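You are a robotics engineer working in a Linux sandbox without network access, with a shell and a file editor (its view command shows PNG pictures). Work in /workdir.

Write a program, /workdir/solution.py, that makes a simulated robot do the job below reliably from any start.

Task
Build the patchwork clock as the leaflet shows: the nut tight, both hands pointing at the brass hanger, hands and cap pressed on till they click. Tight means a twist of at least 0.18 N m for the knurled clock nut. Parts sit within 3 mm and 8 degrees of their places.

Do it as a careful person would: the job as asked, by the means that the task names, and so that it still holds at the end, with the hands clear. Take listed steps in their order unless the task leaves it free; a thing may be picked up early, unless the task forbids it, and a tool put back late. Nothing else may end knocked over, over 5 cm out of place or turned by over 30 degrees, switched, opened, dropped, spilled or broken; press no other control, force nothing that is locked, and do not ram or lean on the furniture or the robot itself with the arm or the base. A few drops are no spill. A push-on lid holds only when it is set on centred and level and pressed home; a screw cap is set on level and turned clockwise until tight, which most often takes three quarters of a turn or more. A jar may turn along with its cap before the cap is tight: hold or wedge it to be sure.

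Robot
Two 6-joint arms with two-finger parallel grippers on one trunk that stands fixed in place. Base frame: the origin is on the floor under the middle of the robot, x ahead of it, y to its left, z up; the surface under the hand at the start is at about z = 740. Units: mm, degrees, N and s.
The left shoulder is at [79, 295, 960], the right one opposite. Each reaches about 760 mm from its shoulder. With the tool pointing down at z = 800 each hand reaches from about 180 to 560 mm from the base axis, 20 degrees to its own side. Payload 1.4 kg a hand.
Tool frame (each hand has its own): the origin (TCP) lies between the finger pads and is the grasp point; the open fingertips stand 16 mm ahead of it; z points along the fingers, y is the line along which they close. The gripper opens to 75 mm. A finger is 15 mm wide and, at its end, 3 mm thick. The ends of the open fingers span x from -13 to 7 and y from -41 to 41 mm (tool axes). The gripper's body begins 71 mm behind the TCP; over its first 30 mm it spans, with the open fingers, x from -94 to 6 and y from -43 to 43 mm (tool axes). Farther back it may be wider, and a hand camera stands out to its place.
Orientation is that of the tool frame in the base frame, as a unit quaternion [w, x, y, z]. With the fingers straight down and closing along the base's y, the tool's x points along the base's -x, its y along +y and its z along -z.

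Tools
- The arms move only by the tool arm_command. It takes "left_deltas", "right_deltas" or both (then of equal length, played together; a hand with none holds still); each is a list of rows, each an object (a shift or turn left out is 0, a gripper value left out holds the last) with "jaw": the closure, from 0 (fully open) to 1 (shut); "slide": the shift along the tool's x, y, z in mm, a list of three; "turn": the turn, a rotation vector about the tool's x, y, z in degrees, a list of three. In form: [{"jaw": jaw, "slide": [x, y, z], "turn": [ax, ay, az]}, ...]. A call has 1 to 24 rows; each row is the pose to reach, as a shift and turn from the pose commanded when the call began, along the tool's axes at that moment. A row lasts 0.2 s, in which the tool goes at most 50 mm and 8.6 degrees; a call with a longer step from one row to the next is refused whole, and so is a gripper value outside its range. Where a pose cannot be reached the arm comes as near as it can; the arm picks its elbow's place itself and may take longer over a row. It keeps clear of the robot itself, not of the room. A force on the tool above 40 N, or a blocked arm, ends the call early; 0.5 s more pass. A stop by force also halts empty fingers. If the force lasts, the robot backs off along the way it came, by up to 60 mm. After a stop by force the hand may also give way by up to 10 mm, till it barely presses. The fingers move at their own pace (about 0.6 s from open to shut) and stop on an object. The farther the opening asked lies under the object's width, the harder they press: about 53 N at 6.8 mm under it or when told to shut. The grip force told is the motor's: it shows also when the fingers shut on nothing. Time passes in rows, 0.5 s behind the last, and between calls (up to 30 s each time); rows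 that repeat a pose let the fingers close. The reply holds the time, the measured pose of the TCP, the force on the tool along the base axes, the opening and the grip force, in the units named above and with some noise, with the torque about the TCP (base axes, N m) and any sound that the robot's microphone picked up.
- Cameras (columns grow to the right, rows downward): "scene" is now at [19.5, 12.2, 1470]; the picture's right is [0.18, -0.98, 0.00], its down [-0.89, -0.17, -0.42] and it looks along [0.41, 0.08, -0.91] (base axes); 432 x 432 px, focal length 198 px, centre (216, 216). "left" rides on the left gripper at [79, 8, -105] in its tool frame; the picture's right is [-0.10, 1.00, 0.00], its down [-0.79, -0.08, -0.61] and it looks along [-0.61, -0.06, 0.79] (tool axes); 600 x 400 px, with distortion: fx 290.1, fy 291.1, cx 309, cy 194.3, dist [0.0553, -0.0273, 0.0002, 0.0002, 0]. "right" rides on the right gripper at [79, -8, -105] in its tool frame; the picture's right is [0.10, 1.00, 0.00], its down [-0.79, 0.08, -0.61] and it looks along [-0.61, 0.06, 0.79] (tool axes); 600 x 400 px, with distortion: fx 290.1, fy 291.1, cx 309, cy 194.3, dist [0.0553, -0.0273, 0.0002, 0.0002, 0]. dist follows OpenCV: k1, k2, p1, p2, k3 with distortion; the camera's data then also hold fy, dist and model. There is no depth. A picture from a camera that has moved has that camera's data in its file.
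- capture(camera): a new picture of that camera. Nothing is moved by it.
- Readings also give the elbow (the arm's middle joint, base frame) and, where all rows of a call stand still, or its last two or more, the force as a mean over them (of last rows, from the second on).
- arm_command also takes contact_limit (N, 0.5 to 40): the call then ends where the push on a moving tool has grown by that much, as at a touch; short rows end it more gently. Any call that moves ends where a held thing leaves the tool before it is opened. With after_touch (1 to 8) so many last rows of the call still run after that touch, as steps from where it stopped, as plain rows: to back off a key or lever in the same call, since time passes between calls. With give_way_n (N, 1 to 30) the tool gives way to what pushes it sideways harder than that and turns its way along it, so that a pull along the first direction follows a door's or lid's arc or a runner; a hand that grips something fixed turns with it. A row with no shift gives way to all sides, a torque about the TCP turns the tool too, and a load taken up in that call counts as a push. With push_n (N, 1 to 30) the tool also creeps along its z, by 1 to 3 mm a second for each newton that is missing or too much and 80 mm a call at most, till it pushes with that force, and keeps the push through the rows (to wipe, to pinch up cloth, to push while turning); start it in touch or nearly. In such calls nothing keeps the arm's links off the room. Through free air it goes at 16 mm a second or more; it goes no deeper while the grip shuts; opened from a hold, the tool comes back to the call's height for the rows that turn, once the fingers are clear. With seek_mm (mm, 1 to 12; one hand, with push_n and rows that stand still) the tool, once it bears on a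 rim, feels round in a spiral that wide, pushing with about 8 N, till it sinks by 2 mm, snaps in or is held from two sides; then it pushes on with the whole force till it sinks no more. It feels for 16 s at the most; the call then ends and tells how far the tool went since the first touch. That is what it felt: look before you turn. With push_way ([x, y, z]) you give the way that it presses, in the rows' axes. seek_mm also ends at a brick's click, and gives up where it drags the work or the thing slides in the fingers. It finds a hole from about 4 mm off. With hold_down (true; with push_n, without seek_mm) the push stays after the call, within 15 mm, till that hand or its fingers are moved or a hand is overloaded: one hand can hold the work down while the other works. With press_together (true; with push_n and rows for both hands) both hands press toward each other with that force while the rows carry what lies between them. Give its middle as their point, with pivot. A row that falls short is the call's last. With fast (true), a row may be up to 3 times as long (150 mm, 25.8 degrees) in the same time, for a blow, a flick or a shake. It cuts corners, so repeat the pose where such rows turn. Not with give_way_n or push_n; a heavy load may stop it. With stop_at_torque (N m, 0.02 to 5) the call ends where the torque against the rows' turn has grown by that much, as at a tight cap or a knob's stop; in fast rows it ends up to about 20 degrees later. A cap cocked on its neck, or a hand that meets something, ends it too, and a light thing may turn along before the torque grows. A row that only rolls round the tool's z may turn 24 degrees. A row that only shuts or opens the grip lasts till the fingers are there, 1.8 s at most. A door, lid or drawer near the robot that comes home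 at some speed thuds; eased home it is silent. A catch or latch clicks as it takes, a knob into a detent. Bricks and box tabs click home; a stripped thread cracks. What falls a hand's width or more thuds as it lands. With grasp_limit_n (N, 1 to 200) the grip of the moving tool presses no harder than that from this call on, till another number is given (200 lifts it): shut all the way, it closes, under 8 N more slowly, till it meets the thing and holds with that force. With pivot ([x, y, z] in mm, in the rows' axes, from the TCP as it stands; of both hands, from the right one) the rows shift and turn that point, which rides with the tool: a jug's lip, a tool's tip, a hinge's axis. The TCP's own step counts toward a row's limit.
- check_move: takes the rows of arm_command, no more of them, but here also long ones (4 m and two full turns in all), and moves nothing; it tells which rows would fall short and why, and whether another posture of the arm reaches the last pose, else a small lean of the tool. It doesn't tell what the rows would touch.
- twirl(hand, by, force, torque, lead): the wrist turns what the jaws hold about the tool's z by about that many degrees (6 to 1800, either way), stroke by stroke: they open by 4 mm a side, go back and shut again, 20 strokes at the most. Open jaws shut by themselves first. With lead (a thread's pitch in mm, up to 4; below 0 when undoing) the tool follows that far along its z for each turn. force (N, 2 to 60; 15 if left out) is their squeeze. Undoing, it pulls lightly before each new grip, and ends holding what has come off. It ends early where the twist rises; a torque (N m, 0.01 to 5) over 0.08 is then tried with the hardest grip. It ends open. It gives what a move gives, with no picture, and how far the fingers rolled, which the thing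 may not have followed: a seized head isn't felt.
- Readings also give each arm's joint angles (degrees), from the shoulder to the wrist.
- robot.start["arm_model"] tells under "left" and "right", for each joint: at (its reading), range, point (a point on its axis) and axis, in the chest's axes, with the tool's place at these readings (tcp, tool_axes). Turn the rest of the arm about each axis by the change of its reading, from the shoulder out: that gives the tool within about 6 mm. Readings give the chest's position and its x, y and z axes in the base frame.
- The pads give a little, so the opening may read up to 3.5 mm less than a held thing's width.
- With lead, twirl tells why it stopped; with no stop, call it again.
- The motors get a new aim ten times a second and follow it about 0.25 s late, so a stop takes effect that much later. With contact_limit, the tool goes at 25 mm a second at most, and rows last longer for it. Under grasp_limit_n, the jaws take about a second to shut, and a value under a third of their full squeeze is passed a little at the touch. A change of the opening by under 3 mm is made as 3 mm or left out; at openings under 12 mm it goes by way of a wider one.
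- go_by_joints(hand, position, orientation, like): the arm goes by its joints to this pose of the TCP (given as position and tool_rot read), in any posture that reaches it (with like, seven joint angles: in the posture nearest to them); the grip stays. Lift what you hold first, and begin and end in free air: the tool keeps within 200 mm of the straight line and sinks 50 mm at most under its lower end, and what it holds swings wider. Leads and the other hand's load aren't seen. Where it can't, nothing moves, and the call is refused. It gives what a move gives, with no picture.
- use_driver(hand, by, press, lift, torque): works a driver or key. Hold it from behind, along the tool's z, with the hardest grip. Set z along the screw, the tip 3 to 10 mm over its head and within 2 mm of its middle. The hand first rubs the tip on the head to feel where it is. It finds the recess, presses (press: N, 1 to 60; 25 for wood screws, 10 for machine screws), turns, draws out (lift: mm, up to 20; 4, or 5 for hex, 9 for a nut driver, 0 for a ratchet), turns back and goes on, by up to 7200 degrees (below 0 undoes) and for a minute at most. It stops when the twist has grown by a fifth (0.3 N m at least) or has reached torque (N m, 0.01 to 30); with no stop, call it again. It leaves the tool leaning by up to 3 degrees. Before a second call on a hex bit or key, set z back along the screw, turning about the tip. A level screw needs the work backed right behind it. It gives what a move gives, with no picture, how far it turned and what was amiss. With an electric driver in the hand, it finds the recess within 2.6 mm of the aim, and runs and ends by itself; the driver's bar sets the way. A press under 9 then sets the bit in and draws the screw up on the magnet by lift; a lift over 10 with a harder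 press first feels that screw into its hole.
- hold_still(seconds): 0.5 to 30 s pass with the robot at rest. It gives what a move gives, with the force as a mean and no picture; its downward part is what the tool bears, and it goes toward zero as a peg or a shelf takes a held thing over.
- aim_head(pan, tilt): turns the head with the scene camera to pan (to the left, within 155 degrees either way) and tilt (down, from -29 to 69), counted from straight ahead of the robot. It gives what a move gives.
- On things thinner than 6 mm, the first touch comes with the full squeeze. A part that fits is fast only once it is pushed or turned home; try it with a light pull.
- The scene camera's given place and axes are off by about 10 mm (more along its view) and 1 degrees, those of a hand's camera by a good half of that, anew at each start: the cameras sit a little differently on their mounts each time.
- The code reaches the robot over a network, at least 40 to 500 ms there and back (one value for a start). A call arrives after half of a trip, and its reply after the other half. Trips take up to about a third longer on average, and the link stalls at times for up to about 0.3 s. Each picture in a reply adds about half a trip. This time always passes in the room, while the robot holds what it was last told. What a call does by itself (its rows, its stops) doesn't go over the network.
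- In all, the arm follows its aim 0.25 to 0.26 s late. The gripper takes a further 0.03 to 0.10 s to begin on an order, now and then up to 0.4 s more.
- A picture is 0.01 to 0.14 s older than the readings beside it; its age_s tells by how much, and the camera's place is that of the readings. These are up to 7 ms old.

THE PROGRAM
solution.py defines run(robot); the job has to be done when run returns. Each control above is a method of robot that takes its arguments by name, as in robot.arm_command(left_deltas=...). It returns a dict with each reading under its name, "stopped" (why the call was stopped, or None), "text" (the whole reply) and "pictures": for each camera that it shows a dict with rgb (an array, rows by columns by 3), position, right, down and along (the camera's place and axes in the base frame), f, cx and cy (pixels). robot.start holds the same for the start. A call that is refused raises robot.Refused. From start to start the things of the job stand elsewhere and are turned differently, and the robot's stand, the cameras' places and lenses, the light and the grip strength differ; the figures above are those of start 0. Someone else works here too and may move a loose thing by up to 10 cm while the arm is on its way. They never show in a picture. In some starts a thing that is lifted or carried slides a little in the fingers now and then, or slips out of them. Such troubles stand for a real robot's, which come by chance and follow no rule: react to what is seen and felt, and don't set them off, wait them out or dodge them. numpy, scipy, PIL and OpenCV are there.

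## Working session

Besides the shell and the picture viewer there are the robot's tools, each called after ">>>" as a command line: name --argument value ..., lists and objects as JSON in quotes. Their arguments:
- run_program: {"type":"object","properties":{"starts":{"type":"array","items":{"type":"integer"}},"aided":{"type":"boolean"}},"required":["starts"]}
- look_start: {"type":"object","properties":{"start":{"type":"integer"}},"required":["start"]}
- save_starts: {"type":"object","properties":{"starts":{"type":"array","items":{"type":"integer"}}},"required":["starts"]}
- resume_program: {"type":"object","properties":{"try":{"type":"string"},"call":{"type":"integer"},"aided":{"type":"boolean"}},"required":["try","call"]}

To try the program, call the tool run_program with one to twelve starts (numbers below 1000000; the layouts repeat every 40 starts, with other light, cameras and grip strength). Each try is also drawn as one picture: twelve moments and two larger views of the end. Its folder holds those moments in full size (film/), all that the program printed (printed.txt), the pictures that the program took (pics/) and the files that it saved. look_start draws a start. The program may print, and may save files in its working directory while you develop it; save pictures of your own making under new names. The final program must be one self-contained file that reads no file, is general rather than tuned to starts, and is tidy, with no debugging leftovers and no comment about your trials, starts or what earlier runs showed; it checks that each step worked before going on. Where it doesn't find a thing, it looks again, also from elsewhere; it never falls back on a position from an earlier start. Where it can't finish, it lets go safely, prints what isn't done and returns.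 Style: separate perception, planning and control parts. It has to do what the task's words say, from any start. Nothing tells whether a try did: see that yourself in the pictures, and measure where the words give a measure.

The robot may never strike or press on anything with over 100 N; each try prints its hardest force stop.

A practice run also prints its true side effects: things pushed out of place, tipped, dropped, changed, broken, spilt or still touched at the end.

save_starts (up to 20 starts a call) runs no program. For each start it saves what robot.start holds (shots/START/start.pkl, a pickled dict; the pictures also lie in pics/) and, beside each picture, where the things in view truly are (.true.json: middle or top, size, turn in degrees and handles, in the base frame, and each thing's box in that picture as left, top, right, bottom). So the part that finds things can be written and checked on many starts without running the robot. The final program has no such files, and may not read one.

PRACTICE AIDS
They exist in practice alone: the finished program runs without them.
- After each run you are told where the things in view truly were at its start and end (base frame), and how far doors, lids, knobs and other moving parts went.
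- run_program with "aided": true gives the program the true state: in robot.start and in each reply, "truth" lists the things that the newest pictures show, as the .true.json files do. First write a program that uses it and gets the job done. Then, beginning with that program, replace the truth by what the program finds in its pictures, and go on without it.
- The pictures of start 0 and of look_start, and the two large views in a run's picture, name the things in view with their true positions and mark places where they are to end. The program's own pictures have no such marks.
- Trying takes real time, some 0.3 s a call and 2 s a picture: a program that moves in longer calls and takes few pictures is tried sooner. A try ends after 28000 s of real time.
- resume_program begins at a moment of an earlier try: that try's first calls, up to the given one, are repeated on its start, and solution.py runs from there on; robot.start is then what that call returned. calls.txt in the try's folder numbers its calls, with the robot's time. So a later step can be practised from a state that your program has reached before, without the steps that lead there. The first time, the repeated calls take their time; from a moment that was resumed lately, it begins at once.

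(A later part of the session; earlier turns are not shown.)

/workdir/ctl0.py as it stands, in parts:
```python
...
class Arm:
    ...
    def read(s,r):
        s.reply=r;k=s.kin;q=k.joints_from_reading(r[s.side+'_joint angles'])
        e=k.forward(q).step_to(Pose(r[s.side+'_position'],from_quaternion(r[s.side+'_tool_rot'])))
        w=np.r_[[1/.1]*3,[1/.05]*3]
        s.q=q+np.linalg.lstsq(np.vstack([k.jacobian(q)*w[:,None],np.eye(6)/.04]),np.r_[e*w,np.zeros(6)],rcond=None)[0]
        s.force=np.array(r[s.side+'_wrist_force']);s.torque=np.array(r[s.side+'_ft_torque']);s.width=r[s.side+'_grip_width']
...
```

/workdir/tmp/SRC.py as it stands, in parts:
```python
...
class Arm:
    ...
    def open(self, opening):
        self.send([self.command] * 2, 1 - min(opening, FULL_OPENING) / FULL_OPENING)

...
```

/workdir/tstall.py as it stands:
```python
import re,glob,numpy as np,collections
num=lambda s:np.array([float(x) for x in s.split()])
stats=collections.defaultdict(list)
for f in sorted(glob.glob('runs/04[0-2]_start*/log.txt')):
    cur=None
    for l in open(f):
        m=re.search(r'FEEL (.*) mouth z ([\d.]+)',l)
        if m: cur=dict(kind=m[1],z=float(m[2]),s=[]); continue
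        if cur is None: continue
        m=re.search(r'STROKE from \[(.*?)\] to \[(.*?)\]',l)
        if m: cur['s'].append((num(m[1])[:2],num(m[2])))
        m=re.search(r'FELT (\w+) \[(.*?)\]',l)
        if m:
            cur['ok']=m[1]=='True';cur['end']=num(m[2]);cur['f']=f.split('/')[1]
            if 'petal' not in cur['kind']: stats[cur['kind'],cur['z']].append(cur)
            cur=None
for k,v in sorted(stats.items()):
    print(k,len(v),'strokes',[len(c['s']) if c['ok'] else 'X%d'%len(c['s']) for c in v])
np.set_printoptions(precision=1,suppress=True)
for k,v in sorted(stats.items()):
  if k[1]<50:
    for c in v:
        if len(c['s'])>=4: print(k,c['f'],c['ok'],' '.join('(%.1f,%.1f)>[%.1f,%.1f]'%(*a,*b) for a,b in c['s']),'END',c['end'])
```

>>> run_program --starts '[56,17,82,89,90,92,93,95,98,99,81,85]' --aided true

```text
start 56: the program ran to its end; ended at 2687 s after 1261 calls; force stops 0; side effects: none; picture: runs/046_start56/film.png
truly, at the start (base frame, mm): clock back plate middle [372.0, 135.0, 777.0], turned -87.0 degrees; red fabric petal middle [373.0, -66.0, 746.0], turned -50.0 degrees; yellow fabric petal middle [422.0, 375.0, 746.0], turned 78.0 degrees; green fabric petal middle [277.0, -155.0, 746.0], turned -170.0 degrees; blue fabric petal middle [338.0, 505.0, 746.0], turned 119.0 degrees; purple fabric petal middle [318.0, 341.0, 746.0], turned 114.0 degrees; pink fabric petal middle [464.0, -143.0, 746.0], turned -57.0 degrees; red fabric petal middle [203.0, 180.0, 746.0], turned 110.0 degrees; yellow fabric petal middle [475.0, -299.0, 746.0], turned 95.0 degrees; green fabric petal middle [569.0, 152.0, 746.0], turned 92.0 degrees; blue fabric petal middle [357.0, -179.0, 746.0], turned -71.0 degrees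; purple fabric petal middle [207.0, -26.0, 746.0], turned 138.0 degrees; pink fabric petal middle [461.0, 461.0, 746.0], turned -138.0 degrees; centre medallion middle [593.0, 509.0, 744.0], turned 64.0 degrees; knurled clock nut middle [482.0, 268.0, 744.0], turned 107.0 degrees; short hour hand middle [258.0, -297.0, 743.0], turned -11.0 degrees
truly, at the end (base frame, mm): clock back plate middle [353.0, 137.0, 777.0], turned -89.0 degrees; red fabric petal middle [390.0, 138.0, 770.0], turned -91.0 degrees; yellow fabric petal middle [291.0, 162.0, 770.0], turned 61.0 degrees; green fabric petal middle [311.0, 182.0, 770.0], turned 31.0 degrees; blue fabric petal middle [337.0, 190.0, 770.0], turned 1.0 degrees; purple fabric petal middle [312.0, 91.0, 770.0], turned 150.0 degrees; pink fabric petal middle [384.0, 165.0, 770.0], turned -59.0 degrees; red fabric petal middle [285.0, 136.0, 770.0], turned 91.0 degrees; yellow fabric petal middle [384.0, 111.0, 770.0], turned -121.0 degrees; green fabric petal middle [365.0, 92.0, 770.0], turned -151.0 degrees; blue fabric petal middle [338.0, 84.0, 770.0], turned 179.0 degrees; purple fabric petal middle [364.0, 183.0, 770.0], turned -29.0 degrees; pink fabric petal middle [292.0, 109.0, 770.0], turned 121.0 degrees; centre medallion middle [338.0, 137.0, 780.0], turned 39.0 degrees; knurled clock nut middle [337.0, 137.0, 788.0], turned 124.0 degrees; short hour hand middle [358.0, 138.0, 797.0], turned -87.0 degrees
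the red petal has moved; trying again
the red petal has moved; trying again
the left arm stopped: stopped in row 15 (left hand): the held thing left the tool; the commanded pose is now the measured one; trying again
the fingers missed the yellow petal; trying again
the clock is built {'hour': -2.0, 'minu': 1.4}
calls 1261 clock 2687.3 cpu 137

start 17: the program ran to its end; ended at 2412 s after 1165 calls; force stops 0; side effects: none; picture: runs/046_start17/film.png
truly, at the start (base frame, mm): clock back plate middle [555.0, 135.0, 777.0], turned -176.0 degrees; red fabric petal middle [594.0, -44.0, 746.0], turned 179.0 degrees; yellow fabric petal middle [345.0, 19.0, 746.0], turned -135.0 degrees; green fabric petal middle [432.0, -90.0, 746.0], turned -99.0 degrees; blue fabric petal middle [532.0, 330.0, 746.0], turned 38.0 degrees; purple fabric petal middle [370.0, 324.0, 746.0], turned 70.0 degrees; pink fabric petal middle [370.0, 91.0, 746.0], turned -93.0 degrees; red fabric petal middle [572.0, 443.0, 746.0], turned -13.0 degrees; yellow fabric petal middle [554.0, -159.0, 746.0], turned 86.0 degrees; green fabric petal middle [398.0, 237.0, 746.0], turned -10.0 degrees; blue fabric petal middle [570.0, -310.0, 746.0], turned -84.0 degrees; purple fabric petal middle [439.0, -257.0, 746.0], turned 65.0 degrees; pink fabric petal middle [349.0, 503.0, 746.0], turned 169.0 degrees; centre medallion middle [428.0, 448.0, 744.0], turned -163.0 degrees; knurled clock nut middle [685.0, 306.0, 744.0], turned -154.0 degrees; short hour hand middle [343.0, -143.0, 743.0], turned 10.0 degrees
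truly, at the end (base frame, mm): clock back plate middle [434.0, 153.0, 777.0], turned -167.0 degrees; red fabric petal middle [443.0, 116.0, 770.0], turned -168.0 degrees; yellow fabric petal middle [447.0, 219.0, 770.0], turned -18.0 degrees; green fabric petal middle [470.0, 204.0, 770.0], turned -48.0 degrees; blue fabric petal middle [483.0, 179.0, 770.0], turned -78.0 degrees; purple fabric petal middle [482.0, 152.0, 770.0], turned -108.0 degrees; pink fabric petal middle [395.0, 207.0, 770.0], turned 41.0 degrees; red fabric petal middle [420.0, 220.0, 770.0], turned 13.0 degrees; yellow fabric petal middle [415.0, 117.0, 770.0], turned 162.0 degrees; green fabric petal middle [392.0, 131.0, 770.0], turned 133.0 degrees; blue fabric petal middle [379.0, 156.0, 770.0], turned 102.0 degrees; purple fabric petal middle [380.0, 183.0, 770.0], turned 72.0 degrees; pink fabric petal middle [467.0, 128.0, 770.0], turned -138.0 degrees; centre medallion middle [431.0, 168.0, 780.0], turned 165.0 degrees; knurled clock nut middle [431.0, 168.0, 788.0], turned 134.0 degrees; short hour hand middle [435.0, 147.0, 797.0], turned -168.0 degrees
the pink petal does not go onto its rib; trying again
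the clock is built {'hour': 1.5, 'minu': -0.4}
calls 1165 clock 2412.2 cpu 137

start 82: the program ran to its end; ended at 2077 s after 1053 calls; force stops 0; side effects: none; picture: runs/046_start82/film.png
truly, at the start (base frame, mm): clock back plate middle [312.0, 87.0, 777.0], turned 87.0 degrees; red fabric petal middle [339.0, -404.0, 746.0], turned -119.0 degrees; yellow fabric petal middle [492.0, 118.0, 746.0], turned -108.0 degrees; green fabric petal middle [250.0, -95.0, 746.0], turned -158.0 degrees; blue fabric petal middle [551.0, 269.0, 746.0], turned 28.0 degrees; purple fabric petal middle [393.0, 250.0, 746.0], turned -106.0 degrees; pink fabric petal middle [551.0, -158.0, 746.0], turned 33.0 degrees; red fabric petal middle [293.0, 226.0, 746.0], turned 88.0 degrees; yellow fabric petal middle [509.0, -332.0, 746.0], turned -61.0 degrees; green fabric petal middle [401.0, 411.0, 746.0], turned -40.0 degrees; blue fabric petal middle [353.0, -122.0, 746.0], turned -100.0 degrees; purple fabric petal middle [596.0, -244.0, 746.0], turned 150.0 degrees; pink fabric petal middle [299.0, 303.0, 746.0], turned -158.0 degrees; centre medallion middle [601.0, 361.0, 744.0], turned -148.0 degrees; knurled clock nut middle [472.0, 22.0, 744.0], turned -178.0 degrees; short hour hand middle [196.0, -247.0, 743.0], turned 2.0 degrees
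truly, at the end (base frame, mm): clock back plate middle [307.0, 90.0, 777.0], turned 88.0 degrees; red fabric petal middle [268.0, 92.0, 770.0], turned 88.0 degrees; yellow fabric petal middle [367.0, 61.0, 770.0], turned -122.0 degrees; green fabric petal middle [297.0, 137.0, 770.0], turned 28.0 degrees; blue fabric petal middle [324.0, 143.0, 770.0], turned -3.0 degrees; purple fabric petal middle [351.0, 135.0, 770.0], turned -33.0 degrees; pink fabric petal middle [369.0, 114.0, 770.0], turned -63.0 degrees; red fabric petal middle [375.0, 88.0, 770.0], turned -92.0 degrees; yellow fabric petal middle [277.0, 118.0, 770.0], turned 58.0 degrees; green fabric petal middle [347.0, 43.0, 770.0], turned -152.0 degrees; blue fabric petal middle [320.0, 36.0, 770.0], turned 177.0 degrees; purple fabric petal middle [294.0, 45.0, 770.0], turned 146.0 degrees; pink fabric petal middle [274.0, 65.0, 770.0], turned 118.0 degrees; centre medallion middle [322.0, 90.0, 780.0], turned 164.0 degrees; knurled clock nut middle [322.0, 90.0, 788.0], turned 97.0 degrees; short hour hand middle [301.0, 91.0, 797.0], turned 87.0 degrees
the clock is built {'hour': -0.2, 'minu': 2.1}
calls 1053 clock 2076.6 cpu 111

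start 89: the program ran to its end; ended at 2679 s after 1166 calls; force stops 0; side effects: none; picture: runs/046_start89/film.png
truly, at the start (base frame, mm): clock back plate middle [409.0, 14.0, 777.0], turned -87.0 degrees; red fabric petal middle [475.0, -311.0, 746.0], turned -77.0 degrees; yellow fabric petal middle [568.0, 201.0, 746.0], turned 52.0 degrees; green fabric petal middle [276.0, -273.0, 746.0], turned -43.0 degrees; blue fabric petal middle [577.0, 113.0, 746.0], turned 25.0 degrees; purple fabric petal middle [381.0, 289.0, 746.0], turned 89.0 degrees; pink fabric petal middle [488.0, -428.0, 746.0], turned -49.0 degrees; red fabric petal middle [251.0, 50.0, 746.0], turned 157.0 degrees; yellow fabric petal middle [373.0, -322.0, 746.0], turned 125.0 degrees; green fabric petal middle [390.0, 166.0, 746.0], turned 19.0 degrees; blue fabric petal middle [586.0, -107.0, 746.0], turned -75.0 degrees; purple fabric petal middle [422.0, -138.0, 746.0], turned 3.0 degrees; pink fabric petal middle [282.0, 260.0, 746.0], turned -24.0 degrees; centre medallion middle [485.0, 357.0, 744.0], turned -87.0 degrees; knurled clock nut middle [623.0, 367.0, 744.0], turned 22.0 degrees; short hour hand middle [277.0, -387.0, 743.0], turned 97.0 degrees
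truly, at the end (base frame, mm): clock back plate middle [359.0, 52.0, 777.0], turned -91.0 degrees; red fabric petal middle [290.0, 52.0, 770.0], turned 89.0 degrees; yellow fabric petal middle [298.0, 79.0, 770.0], turned 59.0 degrees; green fabric petal middle [370.0, 6.0, 770.0], turned -151.0 degrees; blue fabric petal middle [345.0, 105.0, 770.0], turned -1.0 degrees; purple fabric petal middle [317.0, 6.0, 770.0], turned 150.0 degrees; pink fabric petal middle [297.0, 26.0, 770.0], turned 120.0 degrees; red fabric petal middle [397.0, 52.0, 770.0], turned -90.0 degrees; yellow fabric petal middle [390.0, 25.0, 770.0], turned -120.0 degrees; green fabric petal middle [318.0, 98.0, 770.0], turned 29.0 degrees; blue fabric petal middle [343.0, -1.0, 770.0], turned 180.0 degrees; purple fabric petal middle [371.0, 98.0, 770.0], turned -31.0 degrees; pink fabric petal middle [390.0, 78.0, 770.0], turned -60.0 degrees; centre medallion middle [344.0, 52.0, 780.0], turned -134.0 degrees; knurled clock nut middle [344.0, 52.0, 788.0], turned -76.0 degrees; short hour hand middle [365.0, 52.0, 797.0], turned -90.0 degrees
the yellow petal has moved; trying again
the clock is built {'minu': 1.6}
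calls 1166 clock 2678.7 cpu 122

start 90: the program ran to its end; ended at 2314 s after 1030 calls; force stops 0; side effects: none; picture: runs/046_start90/film.png
truly, at the start (base frame, mm): clock back plate middle [395.0, 25.0, 777.0], turned -90.0 degrees; red fabric petal middle [225.0, -406.0, 746.0], turned -140.0 degrees; yellow fabric petal middle [351.0, 192.0, 746.0], turned 96.0 degrees; green fabric petal middle [236.0, -138.0, 746.0], turned -105.0 degrees; blue fabric petal middle [317.0, 286.0, 746.0], turned -155.0 degrees; purple fabric petal middle [302.0, 388.0, 746.0], turned -136.0 degrees; pink fabric petal middle [547.0, -245.0, 746.0], turned -105.0 degrees; red fabric petal middle [620.0, 390.0, 746.0], turned 139.0 degrees; yellow fabric petal middle [555.0, 84.0, 746.0], turned 61.0 degrees; green fabric petal middle [204.0, 30.0, 746.0], turned -174.0 degrees; blue fabric petal middle [365.0, -174.0, 746.0], turned 11.0 degrees; purple fabric petal middle [358.0, -486.0, 746.0], turned 159.0 degrees; pink fabric petal middle [214.0, 169.0, 746.0], turned 126.0 degrees; centre medallion middle [473.0, 279.0, 744.0], turned 122.0 degrees; knurled clock nut middle [480.0, 196.0, 744.0], turned -173.0 degrees; short hour hand middle [353.0, -279.0, 743.0], turned -10.0 degrees
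truly, at the end (base frame, mm): clock back plate middle [372.0, 43.0, 777.0], turned -91.0 degrees; red fabric petal middle [303.0, 44.0, 770.0], turned 90.0 degrees; yellow fabric petal middle [311.0, 71.0, 770.0], turned 59.0 degrees; green fabric petal middle [383.0, -3.0, 770.0], turned -151.0 degrees; blue fabric petal middle [356.0, -10.0, 770.0], turned 179.0 degrees; purple fabric petal middle [330.0, -2.0, 770.0], turned 149.0 degrees; pink fabric petal middle [403.0, 69.0, 770.0], turned -62.0 degrees; red fabric petal middle [410.0, 42.0, 770.0], turned -91.0 degrees; yellow fabric petal middle [402.0, 16.0, 770.0], turned -122.0 degrees; green fabric petal middle [331.0, 90.0, 770.0], turned 29.0 degrees; blue fabric petal middle [358.0, 97.0, 770.0], turned -1.0 degrees; purple fabric petal middle [384.0, 89.0, 770.0], turned -32.0 degrees; pink fabric petal middle [310.0, 18.0, 770.0], turned 120.0 degrees; centre medallion middle [357.0, 43.0, 780.0], turned 167.0 degrees; knurled clock nut middle [357.0, 43.0, 788.0], turned 178.0 degrees; short hour hand middle [377.0, 43.0, 797.0], turned -90.0 degrees
the clock is built {'minu': -0.7}
calls 1030 clock 2313.7 cpu 116

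start 92: the program ran to its end; ended at 2384 s after 1131 calls; force stops 0; side effects: none; picture: runs/046_start92/film.png
truly, at the start (base frame, mm): clock back plate middle [480.0, 156.0, 777.0], turned -96.0 degrees; red fabric petal middle [509.0, -356.0, 746.0], turned 21.0 degrees; yellow fabric petal middle [649.0, 287.0, 746.0], turned 44.0 degrees; green fabric petal middle [337.0, -32.0, 746.0], turned -92.0 degrees; blue fabric petal middle [539.0, 355.0, 746.0], turned 145.0 degrees; purple fabric petal middle [435.0, 372.0, 746.0], turned -79.0 degrees; pink fabric petal middle [507.0, -68.0, 746.0], turned 107.0 degrees; red fabric petal middle [395.0, 548.0, 746.0], turned -29.0 degrees; yellow fabric petal middle [606.0, -31.0, 746.0], turned -119.0 degrees; green fabric petal middle [503.0, 547.0, 746.0], turned -168.0 degrees; blue fabric petal middle [658.0, 64.0, 746.0], turned -6.0 degrees; purple fabric petal middle [306.0, 174.0, 746.0], turned -16.0 degrees; pink fabric petal middle [325.0, 372.0, 746.0], turned -111.0 degrees; centre medallion middle [535.0, 465.0, 744.0], turned 80.0 degrees; knurled clock nut middle [592.0, 537.0, 744.0], turned -56.0 degrees; short hour hand middle [383.0, -219.0, 743.0], turned 111.0 degrees
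truly, at the end (base frame, mm): clock back plate middle [452.0, 170.0, 777.0], turned -109.0 degrees; red fabric petal middle [489.0, 158.0, 770.0], turned -110.0 degrees; yellow fabric petal middle [403.0, 216.0, 770.0], turned 41.0 degrees; green fabric petal middle [428.0, 227.0, 770.0], turned 11.0 degrees; blue fabric petal middle [420.0, 125.0, 770.0], turned 159.0 degrees; purple fabric petal middle [398.0, 140.0, 770.0], turned 130.0 degrees; pink fabric petal middle [490.0, 186.0, 770.0], turned -78.0 degrees; red fabric petal middle [388.0, 193.0, 770.0], turned 71.0 degrees; yellow fabric petal middle [473.0, 135.0, 770.0], turned -140.0 degrees; green fabric petal middle [448.0, 123.0, 770.0], turned -170.0 degrees; blue fabric petal middle [455.0, 226.0, 770.0], turned -19.0 degrees; purple fabric petal middle [478.0, 210.0, 770.0], turned -48.0 degrees; pink fabric petal middle [386.0, 165.0, 770.0], turned 100.0 degrees; centre medallion middle [438.0, 175.0, 780.0], turned -22.0 degrees; knurled clock nut middle [437.0, 175.0, 788.0], turned -138.0 degrees; short hour hand middle [457.0, 169.0, 797.0], turned -109.0 degrees
the blue petal does not go onto its rib; trying again
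the clock is built {'hour': -0.3, 'minu': 0.2}
calls 1131 clock 2384.3 cpu 126

start 93: the program ran to its end; ended at 2419 s after 1117 calls; force stops 0; side effects: none; picture: runs/046_start93/film.png
truly, at the start (base frame, mm): clock back plate middle [418.0, 155.0, 777.0], turned -93.0 degrees; red fabric petal middle [217.0, -179.0, 746.0], turned 6.0 degrees; yellow fabric petal middle [244.0, 535.0, 746.0], turned 130.0 degrees; green fabric petal middle [386.0, -3.0, 746.0], turned 46.0 degrees; blue fabric petal middle [253.0, 257.0, 746.0], turned 53.0 degrees; purple fabric petal middle [369.0, 502.0, 746.0], turned 102.0 degrees; pink fabric petal middle [623.0, -98.0, 746.0], turned 101.0 degrees; red fabric petal middle [396.0, 583.0, 746.0], turned 80.0 degrees; yellow fabric petal middle [316.0, -130.0, 746.0], turned -90.0 degrees; green fabric petal middle [296.0, 345.0, 746.0], turned 163.0 degrees; blue fabric petal middle [283.0, 0.0, 746.0], turned 164.0 degrees; purple fabric petal middle [309.0, -284.0, 746.0], turned 36.0 degrees; pink fabric petal middle [480.0, 306.0, 746.0], turned 99.0 degrees; centre medallion middle [475.0, 429.0, 744.0], turned -103.0 degrees; knurled clock nut middle [376.0, 339.0, 744.0], turned -47.0 degrees; short hour hand middle [398.0, -177.0, 743.0], turned 103.0 degrees
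truly, at the end (base frame, mm): clock back plate middle [413.0, 157.0, 777.0], turned -93.0 degrees; red fabric petal middle [344.0, 161.0, 770.0], turned 87.0 degrees; yellow fabric petal middle [353.0, 187.0, 770.0], turned 57.0 degrees; green fabric petal middle [373.0, 205.0, 770.0], turned 26.0 degrees; blue fabric petal middle [401.0, 212.0, 770.0], turned -4.0 degrees; purple fabric petal middle [427.0, 203.0, 770.0], turned -34.0 degrees; pink fabric petal middle [445.0, 182.0, 770.0], turned -63.0 degrees; red fabric petal middle [451.0, 155.0, 770.0], turned -92.0 degrees; yellow fabric petal middle [443.0, 129.0, 770.0], turned -123.0 degrees; green fabric petal middle [422.0, 110.0, 770.0], turned -153.0 degrees; blue fabric petal middle [395.0, 104.0, 770.0], turned 177.0 degrees; purple fabric petal middle [369.0, 113.0, 770.0], turned 147.0 degrees; pink fabric petal middle [350.0, 133.0, 770.0], turned 119.0 degrees; centre medallion middle [398.0, 159.0, 780.0], turned 149.0 degrees; knurled clock nut middle [398.0, 158.0, 788.0], turned -110.0 degrees; short hour hand middle [418.0, 157.0, 797.0], turned -92.0 degrees
something is in the way of the left hand; trying again
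the yellow petal has moved; trying again
the clock is built {'minu': 0.4}
calls 1117 clock 2419.0 cpu 125

start 95: the program ran to its end; ended at 3052 s after 1347 calls; force stops 0; side effects: none; picture: runs/046_start95/film.png
truly, at the start (base frame, mm): clock back plate middle [545.0, 125.0, 777.0], turned -90.0 degrees; red fabric petal middle [536.0, -337.0, 746.0], turned 44.0 degrees; yellow fabric petal middle [499.0, 426.0, 746.0], turned -74.0 degrees; green fabric petal middle [444.0, -274.0, 746.0], turned 56.0 degrees; blue fabric petal middle [564.0, 330.0, 746.0], turned 125.0 degrees; purple fabric petal middle [355.0, 98.0, 746.0], turned 15.0 degrees; pink fabric petal middle [524.0, -72.0, 746.0], turned -107.0 degrees; red fabric petal middle [510.0, 504.0, 746.0], turned -142.0 degrees; yellow fabric petal middle [695.0, -25.0, 746.0], turned 113.0 degrees; green fabric petal middle [451.0, 291.0, 746.0], turned -123.0 degrees; blue fabric petal middle [591.0, -147.0, 746.0], turned -59.0 degrees; purple fabric petal middle [367.0, -8.0, 746.0], turned -102.0 degrees; pink fabric petal middle [692.0, 317.0, 746.0], turned 155.0 degrees; centre medallion middle [351.0, 392.0, 744.0], turned 86.0 degrees; knurled clock nut middle [372.0, 201.0, 744.0], turned -2.0 degrees; short hour hand middle [388.0, -98.0, 743.0], turned 160.0 degrees
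truly, at the end (base frame, mm): clock back plate middle [402.0, 91.0, 777.0], turned -66.0 degrees; red fabric petal middle [437.0, 106.0, 770.0], turned -66.0 degrees; yellow fabric petal middle [441.0, 79.0, 770.0], turned -96.0 degrees; green fabric petal middle [345.0, 116.0, 770.0], turned 54.0 degrees; blue fabric petal middle [409.0, 36.0, 770.0], turned -156.0 degrees; purple fabric petal middle [393.0, 138.0, 770.0], turned -6.0 degrees; pink fabric petal middle [357.0, 42.0, 770.0], turned 143.0 degrees; red fabric petal middle [339.0, 63.0, 770.0], turned 114.0 degrees; yellow fabric petal middle [335.0, 90.0, 770.0], turned 84.0 degrees; green fabric petal middle [431.0, 53.0, 770.0], turned -126.0 degrees; blue fabric petal middle [366.0, 133.0, 770.0], turned 24.0 degrees; purple fabric petal middle [382.0, 31.0, 770.0], turned 174.0 degrees; pink fabric petal middle [419.0, 128.0, 770.0], turned -36.0 degrees; centre medallion middle [388.0, 84.0, 780.0], turned 36.0 degrees; knurled clock nut middle [388.0, 85.0, 788.0], turned -1.0 degrees; short hour hand middle [406.0, 93.0, 797.0], turned -64.0 degrees
something is in the way of the left hand; trying again
the fingers missed the yellow petal; trying again
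the cap has moved; trying again
the clock is built {'hour': 1.3, 'minu': 0.5}
calls 1347 clock 3052.3 cpu 149

start 98: the program ran to its end; ended at 2189 s after 1094 calls; force stops 0; side effects: none; picture: runs/046_start98/film.png
truly, at the start (base frame, mm): clock back plate middle [397.0, -39.0, 777.0], turned -90.0 degrees; red fabric petal middle [407.0, -354.0, 746.0], turned 99.0 degrees; yellow fabric petal middle [557.0, -84.0, 746.0], turned -157.0 degrees; green fabric petal middle [620.0, -226.0, 746.0], turned -104.0 degrees; blue fabric petal middle [221.0, 122.0, 746.0], turned 2.0 degrees; purple fabric petal middle [304.0, 222.0, 746.0], turned 103.0 degrees; pink fabric petal middle [654.0, -311.0, 746.0], turned -46.0 degrees; red fabric petal middle [377.0, 276.0, 746.0], turned -9.0 degrees; yellow fabric petal middle [397.0, -202.0, 746.0], turned 88.0 degrees; green fabric petal middle [348.0, 103.0, 746.0], turned -74.0 degrees; blue fabric petal middle [201.0, -75.0, 746.0], turned 48.0 degrees; purple fabric petal middle [245.0, 6.0, 746.0], turned -178.0 degrees; pink fabric petal middle [583.0, 169.0, 746.0], turned 6.0 degrees; centre medallion middle [520.0, 298.0, 744.0], turned 76.0 degrees; knurled clock nut middle [376.0, 172.0, 744.0], turned -2.0 degrees; short hour hand middle [307.0, -443.0, 743.0], turned -17.0 degrees
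truly, at the end (base frame, mm): clock back plate middle [389.0, -42.0, 777.0], turned -88.0 degrees; red fabric petal middle [321.0, -44.0, 770.0], turned 92.0 degrees; yellow fabric petal middle [421.0, -68.0, 770.0], turned -118.0 degrees; green fabric petal middle [346.0, 2.0, 770.0], turned 32.0 degrees; blue fabric petal middle [376.0, -96.0, 770.0], turned -178.0 degrees; purple fabric petal middle [349.0, -90.0, 770.0], turned 151.0 degrees; pink fabric petal middle [329.0, -71.0, 770.0], turned 122.0 degrees; red fabric petal middle [427.0, -41.0, 770.0], turned -88.0 degrees; yellow fabric petal middle [327.0, -18.0, 770.0], turned 61.0 degrees; green fabric petal middle [402.0, -88.0, 770.0], turned -149.0 degrees; blue fabric petal middle [373.0, 11.0, 770.0], turned 1.0 degrees; purple fabric petal middle [399.0, 5.0, 770.0], turned -28.0 degrees; pink fabric petal middle [419.0, -15.0, 770.0], turned -58.0 degrees; centre medallion middle [374.0, -43.0, 780.0], turned 2.0 degrees; knurled clock nut middle [374.0, -43.0, 788.0], turned -62.0 degrees; short hour hand middle [395.0, -42.0, 797.0], turned -89.0 degrees
the yellow petal has moved; trying again
the clock is built {'hour': -0.8, 'minu': -0.0}
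calls 1094 clock 2189.2 cpu 110

start 99: the program ran to its end; ended at 2468 s after 1122 calls; force stops 0; side effects: none; picture: runs/046_start99/film.png
truly, at the start (base frame, mm): clock back plate middle [514.0, 153.0, 777.0], turned -86.0 degrees; red fabric petal middle [555.0, -241.0, 746.0], turned -4.0 degrees; yellow fabric petal middle [464.0, 484.0, 746.0], turned 64.0 degrees; green fabric petal middle [657.0, -242.0, 746.0], turned 145.0 degrees; blue fabric petal middle [627.0, 471.0, 746.0], turned 98.0 degrees; purple fabric petal middle [366.0, 336.0, 746.0], turned -88.0 degrees; pink fabric petal middle [651.0, -26.0, 746.0], turned 166.0 degrees; red fabric petal middle [337.0, 469.0, 746.0], turned -6.0 degrees; yellow fabric petal middle [604.0, -157.0, 746.0], turned -106.0 degrees; green fabric petal middle [332.0, 250.0, 746.0], turned 54.0 degrees; blue fabric petal middle [564.0, -32.0, 746.0], turned 61.0 degrees; purple fabric petal middle [424.0, -55.0, 746.0], turned 167.0 degrees; pink fabric petal middle [575.0, 559.0, 746.0], turned -179.0 degrees; centre medallion middle [512.0, 341.0, 744.0], turned 45.0 degrees; knurled clock nut middle [400.0, 410.0, 744.0], turned -146.0 degrees; short hour hand middle [440.0, -217.0, 743.0], turned -156.0 degrees
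truly, at the end (base frame, mm): clock back plate middle [449.0, 175.0, 777.0], turned -80.0 degrees; red fabric petal middle [381.0, 163.0, 770.0], turned 100.0 degrees; yellow fabric petal middle [484.0, 154.0, 770.0], turned -111.0 degrees; green fabric petal middle [468.0, 131.0, 770.0], turned -140.0 degrees; blue fabric petal middle [424.0, 224.0, 770.0], turned 10.0 degrees; purple fabric petal middle [452.0, 222.0, 770.0], turned -20.0 degrees; pink fabric petal middle [474.0, 207.0, 770.0], turned -50.0 degrees; red fabric petal middle [486.0, 182.0, 770.0], turned -80.0 degrees; yellow fabric petal middle [384.0, 190.0, 770.0], turned 69.0 degrees; green fabric petal middle [400.0, 213.0, 770.0], turned 39.0 degrees; blue fabric petal middle [443.0, 120.0, 770.0], turned -170.0 degrees; purple fabric petal middle [416.0, 122.0, 770.0], turned 159.0 degrees; pink fabric petal middle [393.0, 138.0, 770.0], turned 130.0 degrees; centre medallion middle [434.0, 172.0, 780.0], turned -65.0 degrees; knurled clock nut middle [434.0, 172.0, 788.0], turned 125.0 degrees; short hour hand middle [454.0, 176.0, 797.0], turned -79.0 degrees
the clock is built {'minu': 6.0}
calls 1122 clock 2467.8 cpu 124

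start 81: the program ran to its end; ended at 1987 s after 975 calls; force stops 0; side effects: none; picture: runs/046_start81/film.png
truly, at the start (base frame, mm): clock back plate middle [395.0, -10.0, 777.0], turned -88.0 degrees; red fabric petal middle [419.0, -387.0, 746.0], turned -46.0 degrees; yellow fabric petal middle [472.0, 415.0, 746.0], turned 127.0 degrees; green fabric petal middle [359.0, -171.0, 746.0], turned 41.0 degrees; blue fabric petal middle [515.0, 256.0, 746.0], turned 93.0 degrees; purple fabric petal middle [271.0, 368.0, 746.0], turned 167.0 degrees; pink fabric petal middle [429.0, -507.0, 746.0], turned 28.0 degrees; red fabric petal middle [363.0, 263.0, 746.0], turned -18.0 degrees; yellow fabric petal middle [534.0, -374.0, 746.0], turned 90.0 degrees; green fabric petal middle [222.0, 59.0, 746.0], turned -166.0 degrees; blue fabric petal middle [563.0, -151.0, 746.0], turned -88.0 degrees; purple fabric petal middle [487.0, -197.0, 746.0], turned -180.0 degrees; pink fabric petal middle [375.0, 176.0, 746.0], turned -58.0 degrees; centre medallion middle [496.0, 145.0, 744.0], turned 25.0 degrees; knurled clock nut middle [335.0, 333.0, 744.0], turned -125.0 degrees; short hour hand middle [285.0, -357.0, 743.0], turned 128.0 degrees
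truly, at the end (base frame, mm): clock back plate middle [371.0, -28.0, 777.0], turned -78.0 degrees; red fabric petal middle [304.0, -42.0, 770.0], turned 103.0 degrees; yellow fabric petal middle [407.0, -47.0, 770.0], turned -109.0 degrees; green fabric petal middle [320.0, 9.0, 770.0], turned 42.0 degrees; blue fabric petal middle [345.0, 21.0, 770.0], turned 12.0 degrees; purple fabric petal middle [372.0, 20.0, 770.0], turned -18.0 degrees; pink fabric petal middle [316.0, -67.0, 770.0], turned 132.0 degrees; red fabric petal middle [408.0, -20.0, 770.0], turned -79.0 degrees; yellow fabric petal middle [305.0, -15.0, 770.0], turned 72.0 degrees; green fabric petal middle [392.0, -71.0, 770.0], turned -138.0 degrees; blue fabric petal middle [367.0, -84.0, 770.0], turned -168.0 degrees; purple fabric petal middle [340.0, -82.0, 770.0], turned 162.0 degrees; pink fabric petal middle [395.0, 5.0, 770.0], turned -48.0 degrees; centre medallion middle [356.0, -31.0, 780.0], turned -87.0 degrees; knurled clock nut middle [356.0, -31.0, 788.0], turned 143.0 degrees; short hour hand middle [376.0, -27.0, 797.0], turned -78.0 degrees
the clock is built {'hour': 2.0, 'minu': -0.7}
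calls 975 clock 1987.3 cpu 106

start 85: the program ran to its end; ended at 2521 s after 1183 calls; force stops 0; side effects: none; picture: runs/046_start85/film.png
truly, at the start (base frame, mm): clock back plate middle [411.0, 65.0, 777.0], turned -80.0 degrees; red fabric petal middle [440.0, -212.0, 746.0], turned -161.0 degrees; yellow fabric petal middle [589.0, 75.0, 746.0], turned -54.0 degrees; green fabric petal middle [389.0, -134.0, 746.0], turned 91.0 degrees; blue fabric petal middle [531.0, 217.0, 746.0], turned -88.0 degrees; purple fabric petal middle [473.0, 408.0, 746.0], turned 164.0 degrees; pink fabric petal middle [551.0, -100.0, 746.0], turned -16.0 degrees; red fabric petal middle [329.0, 304.0, 746.0], turned -97.0 degrees; green fabric petal middle [640.0, 218.0, 746.0], turned 142.0 degrees; blue fabric petal middle [633.0, -100.0, 746.0], turned -104.0 degrees; purple fabric petal middle [319.0, -411.0, 746.0], turned -150.0 degrees; pink fabric petal middle [646.0, 427.0, 746.0], turned 6.0 degrees; centre medallion middle [576.0, 312.0, 744.0], turned 132.0 degrees; knurled clock nut middle [618.0, 146.0, 744.0], turned -31.0 degrees; short hour hand middle [467.0, -292.0, 743.0], turned -68.0 degrees; long minute hand middle [478.0, -425.0, 743.0], turned -27.0 degrees
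truly, at the end (base frame, mm): clock back plate middle [401.0, 73.0, 777.0], turned -77.0 degrees; red fabric petal middle [438.0, 82.0, 770.0], turned -77.0 degrees; yellow fabric petal middle [335.0, 86.0, 770.0], turned 73.0 degrees; green fabric petal middle [350.0, 109.0, 770.0], turned 43.0 degrees; blue fabric petal middle [375.0, 122.0, 770.0], turned 13.0 degrees; purple fabric petal middle [370.0, 19.0, 770.0], turned 163.0 degrees; pink fabric petal middle [347.0, 34.0, 770.0], turned 133.0 degrees; red fabric petal middle [334.0, 58.0, 770.0], turned 103.0 degrees; yellow fabric petal middle [437.0, 54.0, 770.0], turned -108.0 degrees; green fabric petal middle [422.0, 31.0, 770.0], turned -137.0 degrees; blue fabric petal middle [398.0, 18.0, 770.0], turned -168.0 degrees; purple fabric petal middle [402.0, 121.0, 770.0], turned -17.0 degrees; pink fabric petal middle [425.0, 106.0, 770.0], turned -48.0 degrees; centre medallion middle [387.0, 70.0, 780.0], turned 100.0 degrees; knurled clock nut middle [386.0, 70.0, 788.0], turned -102.0 degrees; short hour hand middle [406.0, 75.0, 797.0], turned -76.0 degrees
the red petal has moved; trying again
the red petal has moved; trying again
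the right arm stopped: stopped in row 17 (right hand): the held thing left the tool; the commanded pose is now the measured one; trying again
the yellow petal has moved; trying again
the yellow petal has moved; trying again
the clock is built {'hour': 1.0, 'minu': 0.9}
calls 1183 clock 2520.6 cpu 125
```

```bash
cd /workdir && cat final.py && python final.py 046 2 && python - <<'EOF'
import re
s=open('tstall.py').read().replace("04[0-2]_start","046_start")
exec(s)
EOF
W=200 ./lg 046_start99 "SEATED (min|hour|cap)|TWIST|PRESS|SET_HAND|TEXT|FELT|LOWERED|PLAN .(min|cap)" | tail -42 | cut -c1-190
```

```text
"""final.py RUN [k]: the k-th last hand picture of each start, cropped on the clock"""
import sys,glob,re,cv2,numpy as np
k=int(sys.argv[2]) if len(sys.argv)>2 else 1
ims=[]
for d in sorted(glob.glob(f'/workdir/runs/{sys.argv[1]}_*'),key=lambda d:int(d.split('start')[1])):
    fs=sorted(glob.glob(d+'/pics/*.png'),key=lambda f:int(re.search(r'/(\d+)_\w+\.png',f)[1]))
    im=cv2.imread(fs[-k]);hsv=cv2.cvtColor(im,cv2.COLOR_BGR2HSV)
    m=((hsv[...,1]>90)&(hsv[...,2]>60)).astype(np.uint8);m=cv2.morphologyEx(m,cv2.MORPH_CLOSE,np.ones((21,21)));m=cv2.morphologyEx(m,cv2.MORPH_OPEN,np.ones((25,25)))
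    n,l,st,c=cv2.connectedComponentsWithStats(m);i=1+st[1:,4].argmax();x,y,w,h=st[i,:4];r=int(max(w,h)*0.68)
    M=np.float32([[200/r,0,200-(x+w/2)*200/r],[0,200/r,200-(y+h/2)*200/r]])
    im=cv2.warpAffine(im,M,(400,400),flags=cv2.INTER_CUBIC);cv2.putText(im,d.split('_')[-1],(3,16),0,.6,(0,0,255),2);ims.append(im)
while len(ims)%4: ims.append(ims[0]*0)
cv2.imwrite('/workdir/tmp/a.png',np.vstack([np.hstack(ims[k:k+4]) for k in range(0,len(ims),4)]))
('cap', 50.5) 19 strokes [1, 'X10', 'X10', 1, 5, 3, 3, 3, 'X10', 1, 1, 1, 3, 4, 4, 2, 0, 0, 2]
('hour hand', 37.5) 8 strokes [2, 2, 5, 2, 1, 1, 3, 2]
('hour hand', 45.5) 4 strokes [2, 1, 1, 2]
('hour hand', 50.5) 1 strokes [1]
('medallion', 28.7) 3 strokes [3, 2, 2]
('medallion', 45.5) 1 strokes [3]
('minute hand', 45.5) 13 strokes [8, 0, 0, 0, 0, 4, 1, 6, 6, 2, 2, 7, 9]
('minute hand', 50.5) 5 strokes [4, 1, 3, 3, 3]
('nut', 28.7) 6 strokes [1, 0, 1, 0, 1, 1]
('nut', 37.5) 2 strokes [1, 1]
('nut', 45.5) 1 strokes [1]
('hour hand', 37.5) 046_start85 True (0.0,-1.1)>[0.3,1.8] (-0.6,1.9)>[0.8,-1.3] (-0.3,1.4)>[0.4,-1.1] (0.3,0.7)>[-1.6,-0.3] (-2.2,0.3)>[0.9,1.9] END [-0.2  1.  -7.8]
('minute hand', 45.5) 046_start56 True (-0.4,0.3)>[0.3,-1.8] (-0.3,0.2)>[0.9,1.7] (-0.1,0.7)>[-0.2,-1.8] (-0.2,0.7)>[-0.2,-1.6] (-0.5,-0.2)>[-0.7,2.2] (-1.8,2.0)>[0.3,-0.9] (-0.2,0.8)>[-2.4,0.7] (-2.8,1.4)>[0.9,1.3] END [-0.4  2.1 -6.3]
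('minute hand', 45.5) 046_start82 True (-0.9,1.6)>[0.6,-1.7] (2.8,-2.9)>[-1.5,1.0] (2.5,-2.5)>[-1.4,0.9] (1.8,-1.7)>[-1.1,0.6] END [-2.9  0.8 -3.1]
('minute hand', 45.5) 046_start89 True (-0.7,-0.8)>[1.2,1.3] (0.3,0.7)>[-0.4,-1.7] (0.3,0.6)>[-0.4,-1.6] (0.3,0.4)>[-0.3,-1.3] (0.3,0.3)>[0.8,2.5] (-0.1,1.4)>[-0.9,-0.8] END [-1.3 -0.2 -6.7]
('minute hand', 45.5) 046_start92 True (0.1,0.1)>[-0.2,-1.8] (-0.2,-0.8)>[-0.2,1.8] (-0.3,-0.6)>[0.0,1.6] (0.1,0.2)>[0.8,-2.0] (0.2,-0.1)>[-1.2,1.3] (-2.4,0.4)>[1.1,-1.3] END [-1.2 -1.5 -7.2]
('minute hand', 45.5) 046_start98 True (0.3,-0.3)>[-1.1,1.4] (0.2,-0.3)>[-1.0,1.2] (-0.4,0.4)>[1.1,-1.7] (-0.3,0.4)>[0.8,-1.6] (0.2,-0.6)>[0.3,1.8] (0.0,0.1)>[-0.7,-1.9] (-1.9,-1.4)>[1.6,-0.3] END [-0.4 -0.9 -7.4]
('minute hand', 45.5) 046_start99 True (0.3,-0.3)>[-0.2,1.8] (0.3,-0.2)>[-1.0,-1.6] (0.1,-0.3)>[0.5,1.8] (0.2,0.4)>[-0.7,-1.8] (0.1,0.2)>[-0.7,-1.6] (0.0,0.2)>[1.3,1.8] (0.6,0.9)>[0.9,-1.4] (0.3,-0.3)>[-0.4,2.1] (-1.6,1.6)>[1.9,0.3] END [-0.5  0.5 -7.4]
[815 1845s] TWIST -7 14.0 J6 defl 3.31 T [ 0.18 -0.02 0.52] F [-5.16 0.43 15.39] w 22.5 at [ 0.01 -0.47 18.62]
[877 1978s] LOWERED [ 1.31 -0.54 36.3 ] rv[-0.59 -1.01 0.47] TRUE [ 1.6 -0.2 38.5] 0 tilt 3
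[884 1992s] FELT True [-0.57 -0.17 -6.35] TRUE [-0.4 0.1 31.5] 0 tilt 2
[885 1995s] LOWERED [ 0.33 0.49 31.52] rv[-0.23 -0.51 0.45] TRUE [-0.4 0.1 31.5] 0 tilt 2
[887 1997s] PRESS -8.0 F [ 2.69 -0.85 9.01] at [-0.31 0.76 30.04] lead -21 w 15.7
[888 1999s] PRESS -13.0 F [ 2.41 -0.59 13.13] at [-0.74 0.72 29.09] lead -31 w 15.7
[889 2001s] PRESS -18.0 F [-0.11 0.14 17.51] at [-1.04 0.69 28.04] lead -42 w 15.7
[890 2002s] PRESS -23.0 F [-1.22 0.77 22.76] at [-1.47 0.41 27.11] lead -52 w 15.7
[891 2004s] TEXT arm_command None heard: snap
[891 2004s] PRESS -28.0 F [-0.11 0.49 26.91] at [-3.43 1.61 24.4 ] lead -60 w 15.7
[892 2006s] PRESS -3.0 F [-0.21 -0.23 7.25] at [-0.28 0.67 29.16] lead -15 w 15.7
[897 2014s] SEATED hour hand False 1 
[950 2123s] LOWERED [ 0.88 -0.24 44.69] rv[-0.35 -0.48 0.12] TRUE [-13.4 0.1 29.5] 0 tilt 0
[978 2179s] TEXT arm_command None heard: snap
[978 2179s] FELT True [-0.48 0.49 -7.4 ] TRUE [30.2 14.8 20. ] -155 tilt 0
[979 2182s] LOWERED [-0.29 0.27 38.14] rv[0.2 0.6 0.13] TRUE [30.2 14.8 20. ] -155 tilt 0
[981 2185s] PRESS -3.0 F [ 0.9 -0.12 5.43] at [-1.42 -0.43 37.91] lead -11 w 15.7
[986 2192s] SEATED minute hand True 1 6.013690611209739
[1044 2317s] LOWERED [ 5.07 -3.4 52.77] rv[ -1.03 -2.88 -30.06] TRUE [21.1 -0.1 29.5] 0 tilt 0
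[1052 2332s] FELT True [-1.16 0.97 -2.01] TRUE [-0.1 0.6 20. ] -155 tilt 0
[1053 2335s] LOWERED [-1.52 0.74 49. ] rv[ -0.39 -0.59 -29.99] TRUE [-0.1 0.6 20. ] -155 tilt 0
[1055 2338s] FELT True [-1.14 0.97 -2.06] TRUE [-0.1 0.6 20. ] -155 tilt 0
[1056 2341s] LOWERED [-0.98 1.37 49.17] rv[ -0.3 -0.46 -29.98] TRUE [-0.1 0.6 20. ] -155 tilt 0
[1058 2344s] FELT True [-1.23 1.06 -2.04] TRUE [-0.1 0.6 20. ] -155 tilt 0
[1068 2362s] LOWERED [ 4.33 -3.2 52.11] rv[ -0.89 -3.12 -30.04] TRUE [20.1 0.1 29.5] 1 tilt 0
[1076 2377s] FELT True [-1. 0.8 -2.67] TRUE [-0.3 -0.3 20. ] -155 tilt 0
[1077 2380s] LOWERED [-1.04 0.88 48.32] rv[ -0.21 -0.88 -29.99] TRUE [-0.3 -0.3 20. ] -155 tilt 0
[1079 2382s] PRESS -8.0 F [-4.39 1.66 6.82] at [-1.21 0.21 47.4 ] lead -23 w 13.7
[1080 2384s] PRESS -13.0 F [-4.41 1.68 12.16] at [-1.41 -0.36 46.35] lead -34 w 13.7
[1081 2386s] PRESS -18.0 F [-1.64 1.06 16.56] at [-1.38 -0.89 44.6 ] lead -46 w 13.7
[1082 2388s] PRESS -23.0 F [ 2.11 -0.61 23.48] at [-0.84 -0.25 43.36] lead -59 w 13.7
[1083 2389s] PRESS -28.0 F [ 2.28 -0.48 27.76] at [-2.6 0.34 41.62] lead -70 w 13.7
[1084 2392s] PRESS -3.0 F [0.13 0.19 6.33] at [-1.31 -0.25 46.73] lead -16 w 13.7
[1089 2399s] SEATED cap True 1 
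[1089 2399s] PRESS_ON
[1106 2433s] PRESS -8.0 F [0.79 0.01 7.04] at [ 0.15 -0.15 54.93] lead -22 w 1.4
[1107 2435s] PRESS -13.0 F [ 1.71 -0.53 13.25] at [ 0.27 -0.56 54.06] lead -34 w 1.4
[1108 2436s] PRESS -18.0 F [ 1.59 0. 18.49] at [ 0.12 -0.87 53.14] lead -46 w 1.4
[1109 2438s] TEXT arm_command None heard: snap
[1109 2438s] PRESS -23.0 F [ 2.28 -0.81 23.1 ] at [ 0.15 -0.33 52.34] lead -57 w 1.4
[1110 2441s] PRESS -3.0 F [ 1.43 -0.24 6.85] at [ 0.21 -0.62 55.57] lead -14 w 1.4
[1114 2447s] SEATED cap True 1 
```

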